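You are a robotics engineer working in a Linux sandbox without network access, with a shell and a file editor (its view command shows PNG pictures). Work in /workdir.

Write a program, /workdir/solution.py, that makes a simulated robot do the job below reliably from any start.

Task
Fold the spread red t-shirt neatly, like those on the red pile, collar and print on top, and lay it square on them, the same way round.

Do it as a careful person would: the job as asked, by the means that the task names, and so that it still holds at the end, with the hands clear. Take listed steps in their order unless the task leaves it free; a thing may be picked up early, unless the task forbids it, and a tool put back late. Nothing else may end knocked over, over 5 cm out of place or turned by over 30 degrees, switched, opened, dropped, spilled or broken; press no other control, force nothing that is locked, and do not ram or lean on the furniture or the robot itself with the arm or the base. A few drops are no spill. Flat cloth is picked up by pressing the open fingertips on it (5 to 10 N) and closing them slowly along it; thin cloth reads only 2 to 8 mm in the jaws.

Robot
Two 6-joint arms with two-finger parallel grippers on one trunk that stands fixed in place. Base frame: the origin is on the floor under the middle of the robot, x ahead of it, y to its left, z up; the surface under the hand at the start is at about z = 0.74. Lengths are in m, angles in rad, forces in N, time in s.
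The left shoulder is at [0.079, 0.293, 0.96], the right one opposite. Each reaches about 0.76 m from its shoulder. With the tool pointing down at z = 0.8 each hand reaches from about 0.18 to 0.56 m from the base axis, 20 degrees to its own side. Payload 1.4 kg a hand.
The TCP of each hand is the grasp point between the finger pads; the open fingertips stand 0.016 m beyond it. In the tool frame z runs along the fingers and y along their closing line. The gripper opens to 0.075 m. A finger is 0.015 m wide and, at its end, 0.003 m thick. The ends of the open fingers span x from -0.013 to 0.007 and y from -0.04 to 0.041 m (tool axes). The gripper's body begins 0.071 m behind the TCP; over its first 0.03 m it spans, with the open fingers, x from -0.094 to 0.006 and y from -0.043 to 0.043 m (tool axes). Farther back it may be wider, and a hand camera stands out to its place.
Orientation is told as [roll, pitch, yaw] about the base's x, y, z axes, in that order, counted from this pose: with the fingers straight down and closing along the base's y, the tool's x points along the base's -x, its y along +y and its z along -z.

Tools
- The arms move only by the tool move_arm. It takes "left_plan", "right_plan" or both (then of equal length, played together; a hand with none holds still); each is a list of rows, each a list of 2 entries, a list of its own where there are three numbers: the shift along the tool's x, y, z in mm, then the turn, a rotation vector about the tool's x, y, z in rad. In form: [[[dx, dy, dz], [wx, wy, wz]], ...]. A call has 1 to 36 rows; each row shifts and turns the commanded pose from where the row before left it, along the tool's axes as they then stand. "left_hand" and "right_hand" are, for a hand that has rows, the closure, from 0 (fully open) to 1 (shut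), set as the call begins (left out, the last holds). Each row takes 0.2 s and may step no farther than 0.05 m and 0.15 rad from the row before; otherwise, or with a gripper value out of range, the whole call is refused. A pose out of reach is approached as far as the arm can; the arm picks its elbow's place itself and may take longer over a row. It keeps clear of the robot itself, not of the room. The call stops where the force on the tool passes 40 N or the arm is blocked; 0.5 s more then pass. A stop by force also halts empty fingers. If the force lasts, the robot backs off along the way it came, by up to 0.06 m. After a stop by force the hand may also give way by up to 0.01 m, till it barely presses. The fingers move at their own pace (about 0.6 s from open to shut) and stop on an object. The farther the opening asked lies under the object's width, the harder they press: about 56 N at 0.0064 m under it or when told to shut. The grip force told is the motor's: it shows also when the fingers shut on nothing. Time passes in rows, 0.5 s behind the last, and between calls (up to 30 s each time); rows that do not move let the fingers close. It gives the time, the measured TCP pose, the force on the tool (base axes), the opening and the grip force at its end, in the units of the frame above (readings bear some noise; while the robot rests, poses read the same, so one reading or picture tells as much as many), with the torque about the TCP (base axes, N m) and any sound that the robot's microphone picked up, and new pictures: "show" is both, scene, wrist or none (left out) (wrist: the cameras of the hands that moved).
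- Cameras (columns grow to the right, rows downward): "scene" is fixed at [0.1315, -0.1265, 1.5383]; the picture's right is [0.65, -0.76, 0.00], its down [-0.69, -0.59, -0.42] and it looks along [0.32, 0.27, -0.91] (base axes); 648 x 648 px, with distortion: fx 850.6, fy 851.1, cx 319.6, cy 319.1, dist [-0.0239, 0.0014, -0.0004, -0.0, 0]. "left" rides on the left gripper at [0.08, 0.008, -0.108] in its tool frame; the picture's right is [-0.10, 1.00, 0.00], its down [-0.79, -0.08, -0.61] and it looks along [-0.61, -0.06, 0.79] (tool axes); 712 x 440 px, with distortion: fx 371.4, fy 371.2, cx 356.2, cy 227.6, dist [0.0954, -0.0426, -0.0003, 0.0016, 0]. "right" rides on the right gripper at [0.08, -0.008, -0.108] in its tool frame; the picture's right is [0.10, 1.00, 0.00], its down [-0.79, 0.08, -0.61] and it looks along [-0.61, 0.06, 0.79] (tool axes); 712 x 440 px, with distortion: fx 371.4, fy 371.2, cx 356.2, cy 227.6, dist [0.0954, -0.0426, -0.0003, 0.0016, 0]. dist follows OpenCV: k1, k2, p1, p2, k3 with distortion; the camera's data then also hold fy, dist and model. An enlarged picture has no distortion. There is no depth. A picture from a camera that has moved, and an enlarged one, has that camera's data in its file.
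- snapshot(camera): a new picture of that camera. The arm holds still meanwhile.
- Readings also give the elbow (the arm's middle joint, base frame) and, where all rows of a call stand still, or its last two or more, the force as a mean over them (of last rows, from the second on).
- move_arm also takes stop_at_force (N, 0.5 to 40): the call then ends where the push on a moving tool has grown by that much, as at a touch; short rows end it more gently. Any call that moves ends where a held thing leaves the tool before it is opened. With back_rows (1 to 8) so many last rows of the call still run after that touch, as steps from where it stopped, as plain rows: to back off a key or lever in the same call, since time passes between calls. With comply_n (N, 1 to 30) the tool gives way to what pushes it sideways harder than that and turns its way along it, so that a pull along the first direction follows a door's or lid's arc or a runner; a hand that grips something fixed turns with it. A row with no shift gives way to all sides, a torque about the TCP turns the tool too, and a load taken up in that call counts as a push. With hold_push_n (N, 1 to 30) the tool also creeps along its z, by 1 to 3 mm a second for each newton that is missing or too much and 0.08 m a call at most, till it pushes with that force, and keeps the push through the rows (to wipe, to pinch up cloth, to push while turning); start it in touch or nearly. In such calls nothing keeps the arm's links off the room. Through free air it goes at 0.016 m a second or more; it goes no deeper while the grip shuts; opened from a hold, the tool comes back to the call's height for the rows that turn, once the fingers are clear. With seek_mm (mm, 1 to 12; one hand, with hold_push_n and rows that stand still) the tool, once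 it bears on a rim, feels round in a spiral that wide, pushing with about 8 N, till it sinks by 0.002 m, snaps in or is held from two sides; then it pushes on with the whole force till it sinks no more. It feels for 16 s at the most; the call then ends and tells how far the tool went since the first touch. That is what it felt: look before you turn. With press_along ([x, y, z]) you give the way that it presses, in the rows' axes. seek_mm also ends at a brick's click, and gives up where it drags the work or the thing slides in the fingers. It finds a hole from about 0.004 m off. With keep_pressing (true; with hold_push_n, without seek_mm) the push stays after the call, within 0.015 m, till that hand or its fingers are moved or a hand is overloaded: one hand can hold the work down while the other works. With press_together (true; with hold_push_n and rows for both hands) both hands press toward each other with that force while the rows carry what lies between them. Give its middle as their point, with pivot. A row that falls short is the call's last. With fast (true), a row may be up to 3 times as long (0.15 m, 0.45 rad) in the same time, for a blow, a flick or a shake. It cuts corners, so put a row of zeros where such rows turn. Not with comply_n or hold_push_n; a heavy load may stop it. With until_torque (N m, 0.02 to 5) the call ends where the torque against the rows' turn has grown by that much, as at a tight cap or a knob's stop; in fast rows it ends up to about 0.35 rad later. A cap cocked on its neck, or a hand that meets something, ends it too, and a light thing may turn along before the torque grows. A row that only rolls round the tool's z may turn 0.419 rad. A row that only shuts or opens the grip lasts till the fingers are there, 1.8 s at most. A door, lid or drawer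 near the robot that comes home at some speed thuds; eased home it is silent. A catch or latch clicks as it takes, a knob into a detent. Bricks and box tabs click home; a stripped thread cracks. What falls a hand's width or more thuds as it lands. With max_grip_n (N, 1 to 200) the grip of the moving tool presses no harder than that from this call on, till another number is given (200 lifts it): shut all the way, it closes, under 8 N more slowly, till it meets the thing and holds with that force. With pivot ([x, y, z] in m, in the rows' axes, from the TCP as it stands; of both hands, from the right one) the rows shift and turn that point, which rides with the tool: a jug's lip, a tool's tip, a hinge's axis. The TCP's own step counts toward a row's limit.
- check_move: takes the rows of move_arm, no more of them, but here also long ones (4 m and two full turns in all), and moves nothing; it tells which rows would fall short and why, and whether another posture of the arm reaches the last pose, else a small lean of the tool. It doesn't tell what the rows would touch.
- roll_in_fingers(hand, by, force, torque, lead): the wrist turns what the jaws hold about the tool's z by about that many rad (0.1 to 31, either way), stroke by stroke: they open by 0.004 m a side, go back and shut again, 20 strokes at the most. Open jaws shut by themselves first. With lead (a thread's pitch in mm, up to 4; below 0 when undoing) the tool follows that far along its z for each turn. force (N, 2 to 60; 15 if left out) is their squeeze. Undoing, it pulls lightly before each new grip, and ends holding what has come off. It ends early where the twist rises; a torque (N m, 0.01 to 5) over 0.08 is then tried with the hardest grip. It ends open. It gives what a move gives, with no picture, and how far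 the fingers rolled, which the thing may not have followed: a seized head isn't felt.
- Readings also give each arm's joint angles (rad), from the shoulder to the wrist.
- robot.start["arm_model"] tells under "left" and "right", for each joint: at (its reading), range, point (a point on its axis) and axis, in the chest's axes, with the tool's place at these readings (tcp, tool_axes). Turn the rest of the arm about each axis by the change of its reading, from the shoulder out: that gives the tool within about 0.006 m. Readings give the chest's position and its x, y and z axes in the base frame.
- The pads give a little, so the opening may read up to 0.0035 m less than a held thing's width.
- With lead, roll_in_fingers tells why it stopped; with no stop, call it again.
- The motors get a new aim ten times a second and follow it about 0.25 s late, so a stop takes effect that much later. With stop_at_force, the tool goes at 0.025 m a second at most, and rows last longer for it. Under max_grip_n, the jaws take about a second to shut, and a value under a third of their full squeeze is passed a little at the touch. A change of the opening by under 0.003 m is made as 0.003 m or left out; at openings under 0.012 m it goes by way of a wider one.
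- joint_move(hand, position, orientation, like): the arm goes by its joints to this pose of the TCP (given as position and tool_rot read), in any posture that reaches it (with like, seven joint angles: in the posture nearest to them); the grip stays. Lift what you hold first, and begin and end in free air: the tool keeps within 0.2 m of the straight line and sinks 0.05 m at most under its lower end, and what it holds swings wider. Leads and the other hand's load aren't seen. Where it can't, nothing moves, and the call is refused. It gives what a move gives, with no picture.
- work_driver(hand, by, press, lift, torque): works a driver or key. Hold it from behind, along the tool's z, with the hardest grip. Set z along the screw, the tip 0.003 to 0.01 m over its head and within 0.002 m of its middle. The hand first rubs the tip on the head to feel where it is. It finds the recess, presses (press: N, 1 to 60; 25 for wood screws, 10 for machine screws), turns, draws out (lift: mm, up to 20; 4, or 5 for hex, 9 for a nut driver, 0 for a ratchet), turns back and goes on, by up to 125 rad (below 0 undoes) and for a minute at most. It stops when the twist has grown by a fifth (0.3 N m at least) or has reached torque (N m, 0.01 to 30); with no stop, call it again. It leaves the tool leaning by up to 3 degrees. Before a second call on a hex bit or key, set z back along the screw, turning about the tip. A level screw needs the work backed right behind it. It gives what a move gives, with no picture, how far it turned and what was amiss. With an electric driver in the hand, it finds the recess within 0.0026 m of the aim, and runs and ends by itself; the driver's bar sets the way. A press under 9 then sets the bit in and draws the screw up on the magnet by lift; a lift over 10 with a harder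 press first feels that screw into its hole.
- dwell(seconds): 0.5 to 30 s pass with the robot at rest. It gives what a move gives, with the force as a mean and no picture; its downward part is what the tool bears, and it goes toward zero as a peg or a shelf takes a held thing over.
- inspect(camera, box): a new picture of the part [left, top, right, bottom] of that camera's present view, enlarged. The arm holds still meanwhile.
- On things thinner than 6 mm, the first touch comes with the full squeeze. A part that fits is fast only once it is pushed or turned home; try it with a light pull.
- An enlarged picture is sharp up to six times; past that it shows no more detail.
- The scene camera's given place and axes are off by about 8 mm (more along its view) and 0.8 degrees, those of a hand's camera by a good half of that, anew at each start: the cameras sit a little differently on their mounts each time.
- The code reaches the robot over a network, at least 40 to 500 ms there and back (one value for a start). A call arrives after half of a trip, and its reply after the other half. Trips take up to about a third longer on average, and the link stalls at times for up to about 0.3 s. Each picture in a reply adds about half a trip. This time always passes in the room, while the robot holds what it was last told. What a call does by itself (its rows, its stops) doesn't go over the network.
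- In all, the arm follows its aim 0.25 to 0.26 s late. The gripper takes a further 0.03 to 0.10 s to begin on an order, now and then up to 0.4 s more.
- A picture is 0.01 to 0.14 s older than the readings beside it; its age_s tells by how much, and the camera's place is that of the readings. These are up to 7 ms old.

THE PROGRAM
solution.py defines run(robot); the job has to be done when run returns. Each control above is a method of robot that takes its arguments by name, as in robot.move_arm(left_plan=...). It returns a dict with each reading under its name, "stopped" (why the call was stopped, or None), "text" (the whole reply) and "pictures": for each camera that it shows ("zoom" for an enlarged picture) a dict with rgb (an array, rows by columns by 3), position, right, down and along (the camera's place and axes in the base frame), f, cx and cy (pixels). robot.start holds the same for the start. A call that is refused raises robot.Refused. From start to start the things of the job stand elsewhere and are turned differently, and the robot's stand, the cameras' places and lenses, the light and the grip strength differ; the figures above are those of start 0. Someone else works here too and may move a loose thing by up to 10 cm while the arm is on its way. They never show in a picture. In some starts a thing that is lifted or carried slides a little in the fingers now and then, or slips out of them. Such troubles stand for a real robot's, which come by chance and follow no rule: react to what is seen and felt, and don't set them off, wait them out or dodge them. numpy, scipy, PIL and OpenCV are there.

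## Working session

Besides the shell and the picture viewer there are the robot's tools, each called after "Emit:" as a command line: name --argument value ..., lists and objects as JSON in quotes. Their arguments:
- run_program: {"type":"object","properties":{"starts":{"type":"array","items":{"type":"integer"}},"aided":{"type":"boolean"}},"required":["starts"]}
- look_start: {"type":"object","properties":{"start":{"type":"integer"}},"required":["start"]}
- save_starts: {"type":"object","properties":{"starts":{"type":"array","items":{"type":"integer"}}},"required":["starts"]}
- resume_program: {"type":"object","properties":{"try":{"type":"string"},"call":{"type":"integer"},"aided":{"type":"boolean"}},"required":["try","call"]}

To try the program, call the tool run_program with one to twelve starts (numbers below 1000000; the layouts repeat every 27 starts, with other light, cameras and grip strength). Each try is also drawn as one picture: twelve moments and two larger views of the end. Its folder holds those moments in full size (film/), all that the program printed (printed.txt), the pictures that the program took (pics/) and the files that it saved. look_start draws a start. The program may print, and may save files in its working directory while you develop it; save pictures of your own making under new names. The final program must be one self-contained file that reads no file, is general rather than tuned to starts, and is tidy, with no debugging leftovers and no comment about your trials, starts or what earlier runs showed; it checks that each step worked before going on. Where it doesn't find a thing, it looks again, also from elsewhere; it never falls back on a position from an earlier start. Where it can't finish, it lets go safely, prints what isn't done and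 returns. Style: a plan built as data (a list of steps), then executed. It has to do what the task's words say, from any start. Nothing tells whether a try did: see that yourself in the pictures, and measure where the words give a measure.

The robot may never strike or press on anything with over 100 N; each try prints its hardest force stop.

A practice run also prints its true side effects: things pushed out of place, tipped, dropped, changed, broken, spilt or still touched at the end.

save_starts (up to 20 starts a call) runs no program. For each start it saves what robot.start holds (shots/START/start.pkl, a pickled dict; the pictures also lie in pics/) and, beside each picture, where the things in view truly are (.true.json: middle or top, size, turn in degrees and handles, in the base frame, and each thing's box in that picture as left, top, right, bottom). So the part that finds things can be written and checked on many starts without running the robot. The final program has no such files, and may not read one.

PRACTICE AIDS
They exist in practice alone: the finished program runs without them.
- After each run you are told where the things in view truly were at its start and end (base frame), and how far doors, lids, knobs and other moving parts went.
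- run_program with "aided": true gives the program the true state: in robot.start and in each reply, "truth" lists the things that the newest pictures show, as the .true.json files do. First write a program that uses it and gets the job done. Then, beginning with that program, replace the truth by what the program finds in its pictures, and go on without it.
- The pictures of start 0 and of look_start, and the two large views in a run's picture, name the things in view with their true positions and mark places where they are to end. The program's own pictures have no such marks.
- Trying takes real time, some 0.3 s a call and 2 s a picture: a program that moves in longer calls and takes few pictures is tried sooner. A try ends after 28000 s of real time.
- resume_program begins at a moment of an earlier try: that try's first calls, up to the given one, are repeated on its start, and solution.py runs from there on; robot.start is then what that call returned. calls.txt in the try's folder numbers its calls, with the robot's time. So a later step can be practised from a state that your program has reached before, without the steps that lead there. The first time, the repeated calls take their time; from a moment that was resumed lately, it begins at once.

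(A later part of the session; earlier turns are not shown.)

View /workdir/dev/m.png

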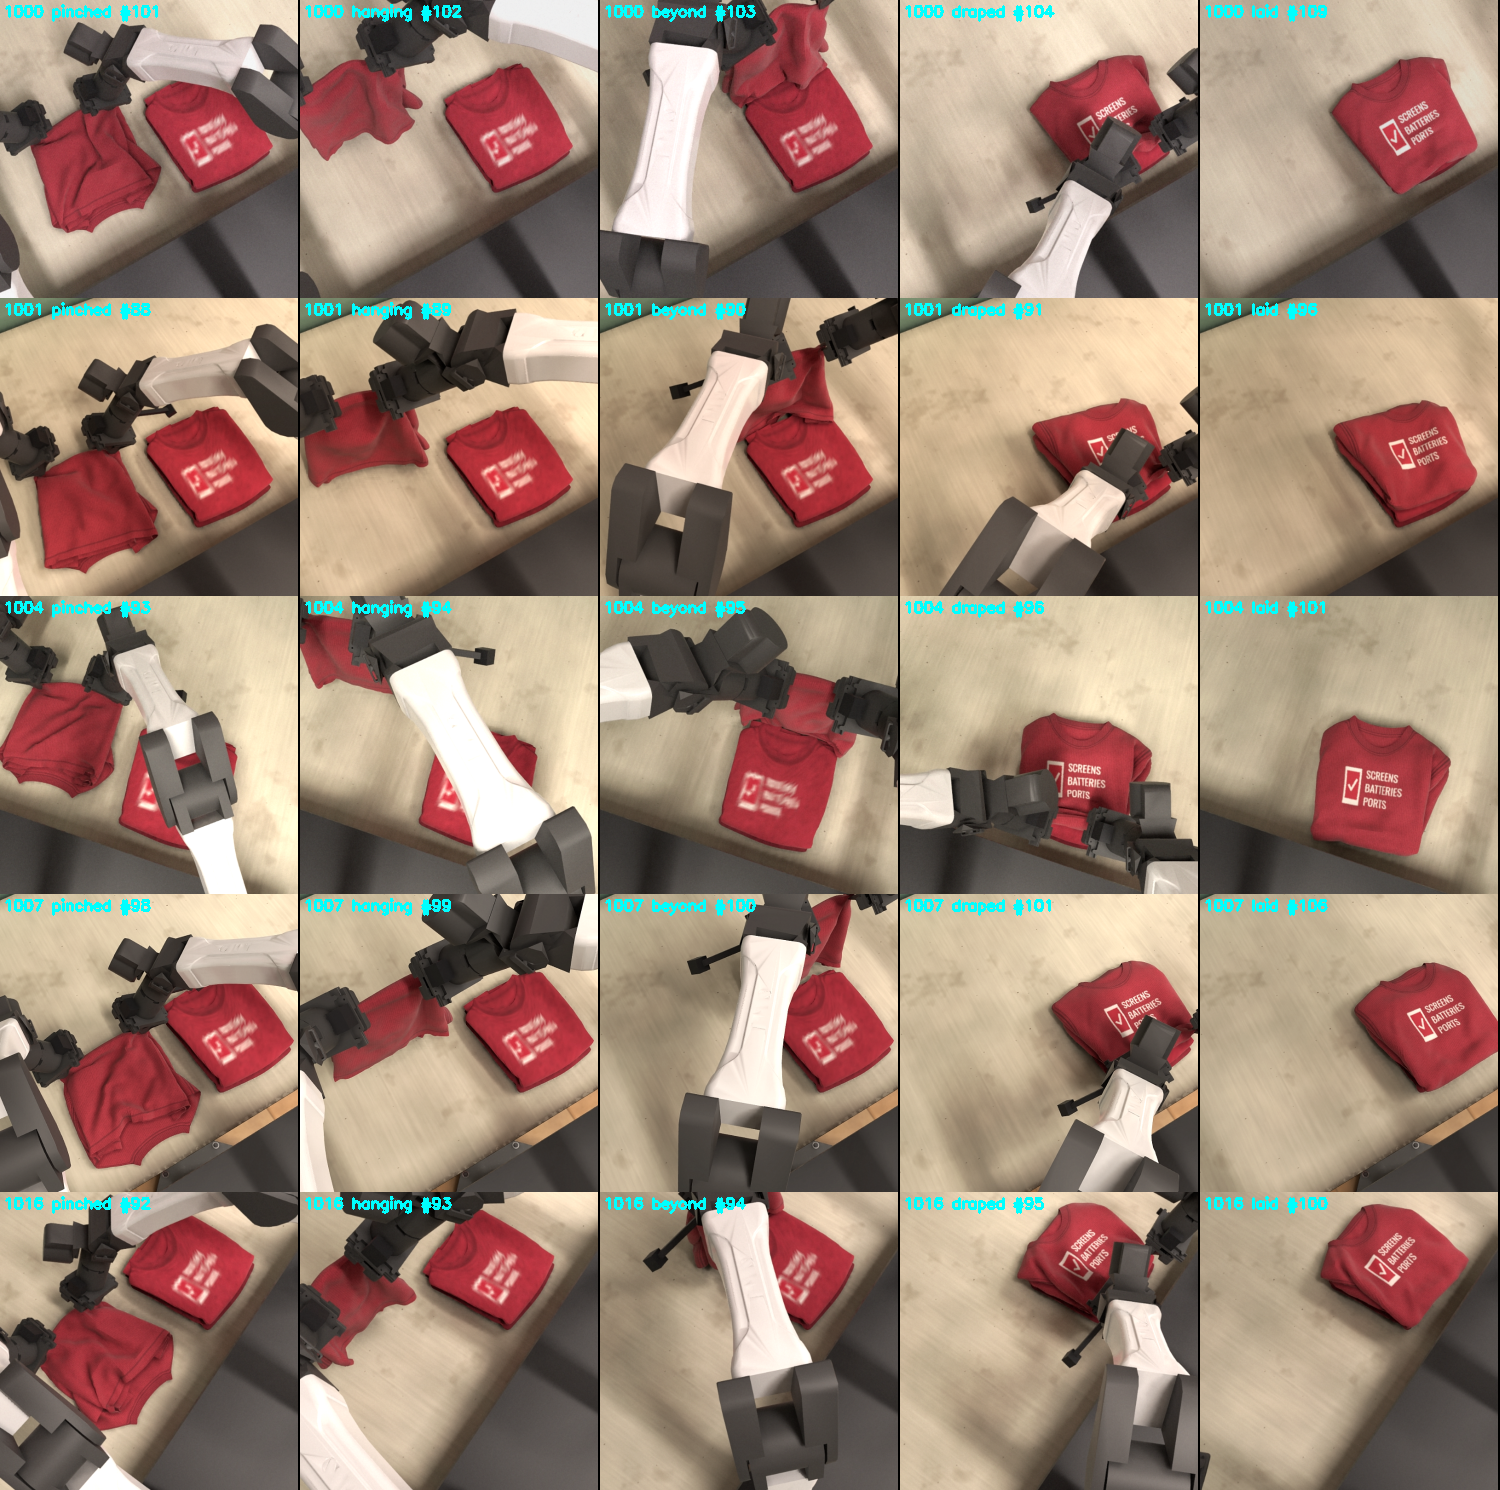

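```bash
cd /workdir && ls && cat mk.sh && wc -l src/*.py && cat src/a_motion.py
```

```text
dev
mk.sh
pics
runs
shots
solution.py
src
start0
#!/bin/bash
# dev build: mk.sh 'VARIANTS=...'
cd /workdir; cat src/a_motion.py src/b_vision.py src/c_job.py dev/wrap.py > solution.py; echo "${1:-VARIANTS=[{\}]}" >> solution.py
  302 src/a_motion.py
  283 src/b_vision.py
  401 src/c_job.py
  986 total
import numpy as np
import cv2
from scipy.ndimage import map_coordinates
from scipy.spatial.transform import Rotation

HANDS = ("left", "right")
TABLE_Z = 0.74
MAX_GAP = 0.075
TIP = np.array([-0.003, 0.0, 0.016])        # middle of the fingertips, in tool axes
DOWN = np.diag([-1.0, 1.0, -1.0])           # tool axes with the fingers straight down
PLATE_FRONT, PLATE_LOW, PLATE_TOP = 0.165, 0.80, 0.868   # the plate that carries the arms
LAG = np.tile([0.003, 0.010, 0.007, 0.004, 0.005, 0.004], 2)   # by which friction holds each joint back

# Balls that cover an arm: link (upper arm, forearm, wrist, hand), centre in its axes, radius.
BALLS = [(0, .13, 0, 0, .04), (0, .26, 0, 0, .055),
         (1, .077, 0, .02, .037), (1, .14, 0, .035, .04), (1, .2, 0, 0, .035),
         (2, .005, 0, 0, .048), (2, .04, 0, -.08, .03), (2, .071, 0, -.075, .037),
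         (2, .046, 0, -.006, .03),
         (3, -.046, 0, -.152, .035), (3, -.046, 0, -.115, .032),
         (3, -.08, .032, -.084, .02), (3, -.08, -.032, -.084, .02),
         (3, -.008, .028, -.08, .018), (3, -.008, -.028, -.08, .018),
         (3, .085, 0, -.108, .02), (3, .035, 0, -.12, .01),
         (3, 0, .025, -.04, .014), (3, 0, -.025, -.04, .014), (3, 0, 0, 0, .015)]
RADII = np.array([ball[4] for ball in BALLS])
BULKY = slice(0, 17)                        # all but the fingers


class Failure(Exception):
    """A step could not be done."""


def turn(vector):
    return Rotation.from_rotvec(vector).as_matrix()


def turn_vector(matrix):
    return Rotation.from_matrix(matrix).as_rotvec()


def wrap(angle):
    return (angle + np.pi) % (2 * np.pi) - np.pi


def unit(angle):
    return np.array([np.cos(angle), np.sin(angle)])


def spin(angle):
    return np.array([unit(angle), unit(angle + np.pi / 2)]).T


def attitude(R):
    """Yaw of the closing line, its slope (lean), and the tool's tilt about it."""
    return np.stack([np.arctan2(-R[..., 0, 1], R[..., 1, 1]),
                     np.arcsin(np.clip(R[..., 2, 1], -1, 1)),
                     np.arctan2(-R[..., 2, 0], -R[..., 2, 2])], -1)


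# ---------------------------------------------------------------- moving the arms

class Goal:
    """Where the fingertips are wanted, in which attitude, and how much each part matters."""

    def __init__(self, place, z, yaw=0.0, lean=0.0, tilt=0.0, care=(1.0, 1.0, 1.0), firm=1.0):
        self.tip = np.array([place[0], place[1], z], float)
        self.angles = np.array([yaw, lean, tilt], float)
        self.care = np.array(care, float)
        self.firm = firm


class Arm:
    """Forward kinematics of one arm, for many postures at once."""

    JOINTS = [0, 1, 3, 4, 5, 6]

    def __init__(self, model, chest):
        self.at, self.range, point, axis = (np.array(model[key], float)[self.JOINTS]
                                            for key in ("at", "range", "point", "axis"))
        self.point = point + chest
        axis /= np.linalg.norm(axis, axis=1)[:, None]
        self.cross = np.array([np.cross(np.eye(3), a) for a in axis])
        self.tcp = np.array(model["tcp"]) + chest
        self.axes = Rotation.from_matrix(np.array(model["tool_axes"]).T).as_matrix()
        self.offset = np.zeros(6)           # what the true joint angles have over their readings
        p, pitch = self.point, axis[3]
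        frames = []
        for origin, x in ((p[1], p[2] - p[1]), (p[2], p[3] - p[2]),
                          (p[3], axis[4] * np.sign(axis[4] @ (p[4] - p[3])))):
            x = x / np.linalg.norm(x)
            frames.append((origin, np.c_[x, pitch, np.cross(x, pitch)]))
        frames.append((self.tcp, self.axes))
        self.balls = np.array([frames[b[0]][0] + frames[b[0]][1] @ b[1:4] for b in BALLS])
        self.ball_joint = np.array([(1, 2, 3, 5)[b[0]] for b in BALLS])

    def place(self, postures):
        """Fingertips, tool axes and ball centres for each row of joint angles."""
        n = len(postures)
        R, t = np.tile(np.eye(3), (n, 1, 1)), np.zeros((n, 3))
        balls = np.empty((n, len(BALLS), 3))
        for i, K in enumerate(self.cross):
            a = (postures[:, i] - self.at[i])[:, None, None]
            Q = np.eye(3) + np.sin(a) * K + (1 - np.cos(a)) * (K @ K)
            t = t + np.einsum("nij,nj->ni", R, self.point[i] - Q @ self.point[i])
            R = R @ Q
            mine = self.ball_joint == i
            balls[:, mine] = np.einsum("nij,kj->nki", R, self.balls[mine]) + t[:, None]
        return R @ (self.tcp + self.axes @ TIP) + t, R @ self.axes, balls

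    def pose(self, joints):
        tip, R, _ = self.place(joints[None])
        return tip[0], R[0]


class Planner:
    """Finds postures of both arms that meet their goals and keep clear of everything else."""

    def __init__(self, start):
        chest = np.array(start["chest position"])
        self.arms = {h: Arm(start["arm_model"][h], chest) for h in HANDS}
        self.obstacles = []                 # boxes as (middle, half size)

    @staticmethod
    def joints(q, hand):
        return q[..., :6] if hand == "left" else q[..., 6:]

    def pose(self, q, hand):
        """Where the fingertips truly are at these readings, and the tool's axes."""
        arm = self.arms[hand]
        return arm.pose(self.joints(q, hand) + arm.offset)

    def _misfit(self, q, goals, before, stay):
        parts, balls = [stay * (q - before)], []
        for hand, arm in self.arms.items():
            joints = self.joints(q, hand)
            tip, R, centres = arm.place(joints + arm.offset)
            balls.append(centres)
            goal = goals.get(hand)
            if goal is None:
                parts.append(300 * (joints - self.joints(before, hand)))
                continue
            parts += [400 * goal.firm * (tip - goal.tip), goal.care * wrap(attitude(R) - goal.angles)]
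            slack = np.minimum(joints - arm.range[:, 0], arm.range[:, 1] - joints)
            parts.append(40 * np.minimum(slack - 0.1, 0))
            parts.append([1.5, 10] * np.minimum(joints[:, 2:3] - [1.0, 0.62], 0))
            x, z = centres[:, 2:, 0], centres[:, 2:, 2]
            off = np.stack([x - PLATE_FRONT, np.maximum(z - PLATE_TOP, PLATE_LOW - z)], -1)
            parts.append(200 * np.minimum(self._outside(off) - RADII[2:] - 0.015, 0))
            parts.append(200 * np.minimum(centres[:, BULKY, 2] - RADII[BULKY] - TABLE_Z - 0.02, 0))
            for middle, half in self.obstacles:
                off = np.abs(centres[:, BULKY] - middle) - half
                parts.append(200 * np.minimum(self._outside(off) - RADII[BULKY] - 0.012, 0))
        apart = np.linalg.norm(balls[0][:, :, None] - balls[1][:, None], axis=-1)
        apart = apart - RADII[:, None] - RADII[None]
        parts.append(200 * np.minimum(apart.min(axis=2) - 0.035, 0))
        return np.hstack(parts)

    @staticmethod
    def _outside(off):
        return np.linalg.norm(np.maximum(off, 0), axis=-1) + np.minimum(off.max(axis=-1), 0)

    def solve(self, goals, before, stay=0.3):
        """The twelve joint angles, near those before, that fit the goals best."""
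        q, damping = before.copy(), 1.0
        for _ in range(60):
            r = self._misfit(np.vstack([q, q + 1e-5 * np.eye(12)]), goals, before, stay)
            J = (r[1:] - r[0]).T / 1e-5
            tries = damping * np.array([0.03, 0.3, 3.0, 30.0, 300.0, 3000.0])
            steps = np.array([np.linalg.solve(J.T @ J + d * np.eye(12), -J.T @ r[0]) for d in tries])
            steps *= np.minimum(1, 0.3 / (np.abs(steps).max(axis=1, keepdims=True) + 1e-12))
            costs = (self._misfit(q + steps, goals, before, stay) ** 2).sum(axis=1)
            best = costs.argmin()
            if costs[best] > r[0] @ r[0] - 1e-5:
                break
            q, damping = q + steps[best], float(np.clip(tries[best], 0.1, 1e3))
        return q

    def route(self, waypoints, q, stride):
        """Postures along straight lines through the waypoints (each a goal for the same hands)."""
        postures, last = [], None
        for goals in waypoints:
            here = {h: self.pose(q, h) for h in goals}
            begin = {h: last[h].angles if last else attitude(here[h][1]) for h in goals}
            count = max(max(np.linalg.norm(g.tip - here[h][0]) / stride,
                            abs(g.angles[0] - begin[h][0]) / 0.3,
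                            np.linalg.norm(g.angles[1:] - begin[h][1:]) / 0.14) for h, g in goals.items())
            count = max(1, int(np.ceil(count - 0.05)))
            for i in range(1, count + 1):
                s = i / count
                between = {h: Goal((1 - s) * here[h][0] + s * g.tip, (1 - s) * here[h][0][2] + s * g.tip[2],
                                   *(begin[h] + s * (g.angles - begin[h])), care=g.care, firm=g.firm)
                           for h, g in goals.items()}
                q = self.solve(between, q, stay=0.3 if i < count else 0.1)
                postures.append(q)
            last = goals
        return postures


class Body:
    """Moves the real arms along planned routes and keeps the latest readings."""

    def __init__(self, robot):
        self.robot = robot
        self.reading = robot.start
        self.planner = Planner(robot.start)
        self.way = np.zeros(12)             # the way that each joint moved last
        self.aim = {h: self.commanded(self.posture(), h) for h in HANDS}

    def posture(self):
        return np.concatenate([np.array(self.reading[h + "_joint angles"])[Arm.JOINTS] for h in HANDS])

    def commanded(self, q, hand):
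        """The TCP and tool axes that the robot reckons for these joint angles."""
        tip, R = self.planner.arms[hand].pose(self.planner.joints(q, hand))
        return tip - R @ TIP, R

    def pose(self, hand):
        return self.planner.pose(self.posture(), hand)

    def tip(self, hand):
        return self.pose(hand)[0]

    def gap(self, hand):
        return self.reading[hand + "_finger_gap"]

    def here(self, hand, shift=(0, 0), rise=0.0, **options):
        """A goal at, or near, where the hand is now."""
        tip, R = self.pose(hand)
        return Goal(tip[:2] + shift, tip[2] + rise, *attitude(R), **options)

    def send(self, rows, gaps=None, **options):
        """One call of move_arm. Tells whether it ran to its end."""
        for hand, gap in (gaps or {}).items():
            options[hand + "_hand"] = float(np.clip(1 - gap / MAX_GAP, 0, 1))
        self.reading = self.robot.move_arm(**{h + "_plan": r for h, r in rows.items()}, **options)
        done = not self.reading["stopped"] and "out of reach" not in self.reading["text"]
        for hand in rows:
            p, R = self.aim[hand]
            if done and "hold_push_n" in options:
                way = R @ options.get("press_along", [0, 0, 1])
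                self.aim[hand] = p + way * ((self.commanded(self.posture(), hand)[0] - p) @ way + 0.003), R
            else:
                (p1, R1), gain = self.commanded(self.posture() + LAG * self.way, hand), 0.6 if done else 1.0
                self.aim[hand] = p + gain * (p1 - p), R @ turn(gain * turn_vector(R.T @ R1))
        return done

    def wait(self, hands, count=1, **options):
        return self.send({h: [[[0, 0, 0], [0, 0, 0]]] * count for h in hands}, **options)

    def play(self, poses, show="none", **options):
        """Commands equally long lists of (TCP, axes), one for each moving hand."""
        rows, ends = {h: [] for h in poses}, []
        now = {h: self.aim[h] for h in poses}
        for step in zip(*poses.values()):
            step = dict(zip(poses, step))
            shift = {h: p - now[h][0] for h, (p, R) in step.items()}
            twist = {h: turn_vector(now[h][1].T @ R) for h, (p, R) in step.items()}
            count = int(max(max(np.linalg.norm(shift[h]) / 0.049, np.linalg.norm(twist[h]) / 0.148)
                            for h in step)) + 1
            for i in range(count):
                ends.append({})
                for h in step:
                    p, R = now[h]
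                    rows[h].append([(1000 * (R @ turn(twist[h] * i / count)).T @ shift[h] / count).tolist(),
                                    (twist[h] / count).tolist()])
                    ends[-1][h] = p + shift[h] * (i + 1) / count, R @ turn(twist[h] * (i + 1) / count)
            now = step
        for i in range(0, len(ends), 36):
            self.aim.update(ends[i:i + 36][-1])
            if not self.send({h: r[i:i + 36] for h, r in rows.items()},
                             show=show if i + 36 >= len(ends) else "none", **options):
                return False
        return True

    def move(self, waypoints, stride=0.045, **options):
        """Goes through the waypoints, leading each joint by its lag. Tells whether it got through."""
        if isinstance(waypoints, dict):
            waypoints = [waypoints]
        last, poses = self.posture(), {h: [] for h in waypoints[0]}
        for q in self.planner.route(waypoints, last, stride):
            self.way = np.clip(self.way + (q - last) / 0.004, -1, 1)
            last = q
            for hand in poses:
                poses[hand].append(self.commanded(q + LAG * self.way, hand))
        return self.play(poses, **options)

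    def shove(self, waypoints, stride, **options):
        """Like move, for hands that bear on something: what the command is ahead of them stays."""
        first = self.posture()
        postures = self.planner.route(waypoints, first, stride)
        poses = {}
        for hand in waypoints[0]:
            (p0, R0), (p, R) = self.commanded(first, hand), self.aim[hand]
            poses[hand] = [(pi + p - p0, R @ R0.T @ Ri) for pi, Ri in (self.commanded(q, hand) for q in postures)]
        return self.play(poses, **options)

    def settle(self, goals, within=0.003, **options):
        """Makes up for what the soft joints leave short of these goals. Tells what is left."""
        for tried in range(3):
            error = max(np.linalg.norm(g.tip - self.tip(h)) for h, g in goals.items())
            if error < within * (1 + tried / 2) or tried == 2:
                return error
            self.move(goals, **options)
```

```bash
cd /workdir && cat src/b_vision.py
```

```text
# ---------------------------------------------------------------- shapes

# Half of the spread shirt's outline, as (along, across) from the middle of the hem.
HALF_OUTLINE = np.array([(0, .182), (.29, .182), (.275, .219), (.375, .278), (.452, .148),
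                         (.485, .066), (.498, .057), (.487, .03), (.484, 0)])
SHOULDER = 0.47                             # from the hem to where a side fold meets the shoulder
OPEN = 1.0                                  # stands for a fold line that is not there yet


def outline_distances():
    """A map of the signed distance to the spread shirt's outline, in steps of 1 mm."""
    corners = np.vstack([HALF_OUTLINE, HALF_OUTLINE[-2::-1] * [1, -1]]) + [0.2, 0.45]
    inside = cv2.fillPoly(np.zeros((900, 900), np.uint8), [np.int32(corners[:, ::-1] * 1000)], 1)
    depth = [cv2.distanceTransform(m, cv2.DIST_L2, cv2.DIST_MASK_PRECISE) for m in (1 - inside, inside)]
    return cv2.GaussianBlur(depth[0] - depth[1], (0, 0), 1.0) / 1000


OUTLINE = outline_distances()


class Shape:
    """Something flat that lies on the table: place, heading and sizes in one vector, and its heights."""

    def __init__(self, values, heights):
        self.values = np.array(values, float)
        self.heights = heights

    @property
    def heading(self):
        return self.values[2]

    @property
    def sizes(self):
        return self.values[3:]

    def at(self, along, across=0.0):
        return self.values[:2] + spin(self.heading) @ [along, across]

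    def own(self, points):
        return (points - self.values[:2]) @ spin(self.heading)

    def changed(self, values):
        return type(self)(values, self.heights)

    def moved(self, middle, heading):
        """The same shape with its middle and heading as given."""
        return self.changed([*(middle - self.MIDDLE * unit(heading)), heading, *self.sizes])

    def toward(self, other, share):
        """The same shape, this share of the way to the other's place and heading."""
        return self.moved(self.middle + share * (other.middle - self.middle),
                          self.heading + share * (other.heading - self.heading))

    @property
    def middle(self):
        return self.at(self.MIDDLE)


class Shirt(Shape):
    """The shirt at full length. Sizes: its left and its right fold line, each at hem and shoulder."""

    MIDDLE = 0.255

    def edge(self, side, along):
        """How far from the centre line that side is folded."""
        hem, shoulder = self.sizes[:2] if side > 0 else self.sizes[2:]
        return hem + (shoulder - hem) * along / SHOULDER

    def distance(self, points):
        along, across = self.own(points).T
        spread = map_coordinates(OUTLINE, [along * 1000 + 200, across * 1000 + 450], order=1, mode="nearest")
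        return np.max([spread, across - self.edge(1, along), -across - self.edge(-1, along)], axis=0)

    def spread(self):
        return np.where(self.sizes < OPEN / 2, 0.01, 0.0)


class Packet(Shape):
    """A folded shirt or a pile of them, headed toward the collar. Sizes: length, width and flare."""

    MIDDLE = 0.0
    ROUNDING = 0.01

    def edge(self, along):
        """Half the width there."""
        return (self.sizes[1] + self.sizes[2] * along) / 2

    def distance(self, points):
        along, across = self.own(points).T
        off = np.c_[np.abs(along) - self.sizes[0] / 2, np.abs(across) - self.edge(along)] + self.ROUNDING
        return np.linalg.norm(np.maximum(off, 0), axis=1) + np.minimum(off.max(axis=1), 0) - self.ROUNDING

    def spread(self):
        return np.array([0.015, 0.015, 0.05])


# ---------------------------------------------------------------- seeing

CELL = 0.005
GRID = np.stack(np.meshgrid(np.arange(-0.1, 1.1, CELL), np.arange(-1.0, 0.8, CELL), indexing="ij"), -1)


def fit(misfit, guess, spread, weight, scales=(0.02, 0.008, 0.004, 0.003)):
    """Robust least squares: the values, each within about its spread of the guess, of least misfit."""
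    free = np.diag(spread)[spread > 0]
    x = np.zeros(len(free))
    for scale in scales:
        for _ in range(3):
            r = misfit(guess + x @ free)
            J = np.array([misfit(guess + x @ free + 0.01 * step) - r for step in free]).T / 0.01
            w = weight * scale ** 2 / (scale ** 2 + r ** 2) ** 2
            x -= np.linalg.solve(J.T @ (w[:, None] * J) + np.eye(len(x)), J.T @ (w * r) + x)
    return guess + x @ free


class View:
    """One picture: where it shows red cloth and bare table, and the sight lines along their border."""

    def __init__(self, eyes, name, picture, q):
        self.eyes, self.name, self.q = eyes, name, q
        self.told = np.array(picture["position"]), np.array([picture[k] for k in ("right", "down", "along")]).T
        self.lens = np.array([[picture["f"], 0, picture["cx"]],
                              [0, picture.get("fy", picture["f"]), picture["cy"]], [0, 0, 1]])
        self.distortion = np.array(picture.get("dist", np.zeros(5)), float)
        colour = cv2.GaussianBlur(np.float32(picture["rgb"]), (0, 0), 1.0)
        red, green = colour[..., 0], colour[..., 1]
        cloth = cv2.morphologyEx(np.uint8((red - green) / (red + 8) > 0.36), cv2.MORPH_OPEN, np.ones((3, 3)))
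        borders = [c for c in cv2.findContours(cloth, cv2.RETR_EXTERNAL, cv2.CHAIN_APPROX_NONE)[0] if len(c) > 60]
        filled = cv2.drawContours(np.zeros_like(cloth), borders, -1, 1, cv2.FILLED)
        free = self._clear_of_arms(cloth.shape)
        bright = green > 0.5 * np.percentile(green[cloth == 0], 80)
        table = np.uint8(bright & (filled == 0) & free)
        self.kind = np.float32(filled & free) - table
        self.printed = np.float32(bright & (filled > cloth) & free)
        beside_table = cv2.dilate(cv2.erode(table, np.ones((3, 3))), np.ones((9, 9))) & free
        beside_table[:2] = beside_table[-2:] = beside_table[:, :2] = beside_table[:, -2:] = 0
        pixels = np.vstack([c[:, 0] for c in borders] + [np.zeros((1, 2), int)])
        pixels = pixels[beside_table[pixels[:, 1], pixels[:, 0]] > 0][::5]
        self.lines = np.ones((len(pixels), 3))
        if len(pixels):
            self.lines[:, :2] = cv2.undistortPoints(np.float64(pixels[:, None]), self.lens, self.distortion)[:, 0]

    def _clear_of_arms(self, size):
        free = np.ones(size, np.uint8)
        for hand, arm in self.eyes.planner.arms.items():
            if hand != self.name:
                balls = arm.place((Planner.joints(self.q, hand) + arm.offset)[None])[2][0]
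                pixels, depths = self.project(balls)
                for pixel, depth, radius in zip(pixels, depths, RADII):
                    if depth > 0.05 and np.abs(pixel).max() < 2000:
                        cv2.circle(free, np.int32(pixel).tolist(), int(self.lens[0, 0] * (radius + 0.025) / depth), 0, -1)
        return free > 0

    def camera(self, errors=None):
        """The camera's true place and axes, given the errors of its mount and of its arm's joints."""
        errors = self.eyes.errors[self.name] if errors is None else errors
        place, axes = self.told
        if self.name == "scene":
            return place + errors[:3], turn(errors[3:6]) @ axes
        joints = Planner.joints(self.q, self.name)
        tips, (told, true), _ = self.eyes.planner.arms[self.name].place(np.array([joints, joints + errors[6:]]))
        return tips[1] + true @ (told.T @ (place - tips[0]) + errors[:3]), true @ turn(errors[3:6]) @ told.T @ axes

    def project(self, points):
        place, axes = self.camera()
        x, y, depth = np.moveaxis((points - place) @ axes, -1, 0)
        x, y = x / np.maximum(depth, 1e-3), y / np.maximum(depth, 1e-3)
        r2 = np.minimum(x * x + y * y, 1.6)
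        gain = 1 + self.distortion[0] * r2 + self.distortion[1] * r2 ** 2
        return np.stack([x * gain, y * gain], -1) * self.lens.diagonal()[:2] + self.lens[:2, 2], depth

    def from_above(self, image, z):
        """What the image holds for each cell of the grid, taken to lie at that height."""
        pixels = np.float32(np.clip(self.project(np.dstack([GRID, np.full(GRID.shape[:2], z)]))[0], -9999, 9999))
        return cv2.remap(image, pixels[..., 0], pixels[..., 1], cv2.INTER_NEAREST)

    def border(self, heights, errors=None):
        """Where the border's sight lines cross each of these heights."""
        place, axes = self.camera(errors)
        lines = self.lines @ axes.T
        slope = lines[:, :2] / np.minimum(lines[:, 2:], -0.05)
        return np.array([place[:2] + slope * (z - place[2]) for z in heights])


def clearance(shape, border):
    """By how much each sight line passes the shape; below zero where it cuts into it."""
    return shape.distance(border.reshape(-1, 2)).reshape(border.shape[:2]).min(axis=0)


class Eyes:
    """Calibrates the three cameras and both arms, and finds shapes in their pictures."""

    # Place and turn of a camera on its mount; for a hand also the offsets of its arm's joints.
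    SCENE_SPREAD = np.array([0.009] * 3 + [0.012] * 3)
    HAND_SPREAD = np.array([0.004] * 3 + [0.006] * 3 + [0.01, 0.025, 0.03, 0.05, 0.05, 0.08])

    def __init__(self, body):
        self.body, self.planner = body, body.planner
        self.errors = {"scene": np.zeros(6), "left": np.zeros(12), "right": np.zeros(12)}

    def views(self):
        """The pictures that came with the latest reading."""
        return [View(self, name, picture, self.body.posture())
                for name, picture in self.body.reading["pictures"].items()]

    def search(self, views, expected, reach, swing, others=()):
        """The shape at the place and heading, this near to the expected, that covers the red best."""
        seen = np.sign(sum(v.from_above(v.kind, np.mean(expected.heights)) * (2 if v.name == "scene" else 1)
                           for v in views))
        for other in others:
            seen[other.distance(GRID.reshape(-1, 2)).reshape(seen.shape) < 0.025] = 0
        half = 70
        patch = (np.stack(np.indices((2 * half + 1,) * 2), -1).reshape(-1, 2) - half) * CELL
        middles = GRID[half:-half, half:-half]
        best = (-np.inf, None)
        for heading in expected.heading + np.arange(-swing, swing + 0.01, 0.08):
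            distance = expected.moved(np.zeros(2), heading).distance(patch).reshape(2 * half + 1, -1)
            score = cv2.matchTemplate(seen, np.float32(np.where(distance < 0, 1, -1.0 * (distance < 0.02))), cv2.TM_CCORR)
            away = np.linalg.norm(middles - expected.middle, axis=-1)
            score = np.where(away < reach, score - 50 * away, -np.inf)
            cell = np.unravel_index(score.argmax(), score.shape)
            best = max(best, (score[cell], expected.moved(middles[cell], heading)), key=lambda pair: pair[0])
        return best[1]

    def border(self, views, shape, others=(), within=0.05, focus=None):
        """The border lines that may belong to the shape, and how much each one counts."""
        borders, weights = [], []
        for view in views:
            border = view.border(shape.heights)
            near = np.abs(clearance(shape, border))
            mine = near < within
            for other in others:
                mine &= near < np.abs(clearance(other, view.border(other.heights)))
            if focus is not None:
                mine &= np.linalg.norm(border[0] - focus[0], axis=1) < focus[1]
            place = view.camera()[0]
            slant = np.linalg.norm(border[0] - place[:2], axis=1) / (place[2] - TABLE_Z)
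            borders.append(border[:, mine])
            weights.append(((0.3 if view.name == "scene" else 0.1) / (1 + slant ** 4))[mine])
        return np.concatenate(borders, axis=1), np.concatenate(weights)

    def refine(self, views, shape, others=(), spread=None, **options):
        """The shape fitted to the borders in the pictures, and the share of them that it meets."""
        border, weights = self.border(views, shape, others, **options)
        if len(weights) < 20:
            return shape, 0.0
        spread = np.r_[0.03, 0.03, 0.1, shape.spread()] if spread is None else spread
        shape = shape.changed(fit(lambda v: clearance(shape.changed(v), border), shape.values, spread, weights))
        return shape, weights @ (np.abs(clearance(shape, border)) < 0.008) / weights.sum()

    def calibrate(self, views, shirt, others):
        """Finds the errors of cameras and joints with which all views of the spread shirt agree."""
        parts = {"scene": slice(3, 9), "left": slice(9, 21), "right": slice(21, 33)}
        spread = np.r_[0.05, 0.05, 0.1, self.SCENE_SPREAD, self.HAND_SPREAD, self.HAND_SPREAD]
        mine, weights = [], []
        for view in views:
            border = view.border(shirt.heights)
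            near = np.abs(clearance(shirt, border))
            keep = (near < 0.08) & (np.linalg.norm(border[0] - view.camera()[0][:2], axis=1) < 0.65)
            for other in others:
                keep &= near < np.abs(clearance(other, view.border(other.heights)))
            mine.append(keep)
            weights.append(np.full(keep.sum(), 0.3 if view.name == "scene" else 0.1))
        borders = {}

        def misfits(values):
            moved = shirt.changed([*values[:3], *shirt.sizes])
            for i, view in enumerate(views):
                errors = values[parts[view.name]]
                key = (i, errors.tobytes())
                if key not in borders:
                    borders[key] = view.border(shirt.heights, errors)[:, mine[i]]
                yield clearance(moved, borders[key])

        values = fit(lambda v: np.concatenate(list(misfits(v))), np.r_[shirt.values[:3], np.zeros(30)],
                     spread, np.concatenate(weights), scales=(0.04, 0.02, 0.008, 0.004))
        self.errors = {name: values[part] for name, part in parts.items()}
        for hand, arm in self.planner.arms.items():
            arm.offset = self.errors[hand][6:]
        worst = max(np.median(np.abs(m)) for m in misfits(values) if len(m) > 20)
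        return shirt.changed([*values[:3], *shirt.sizes]), worst
```

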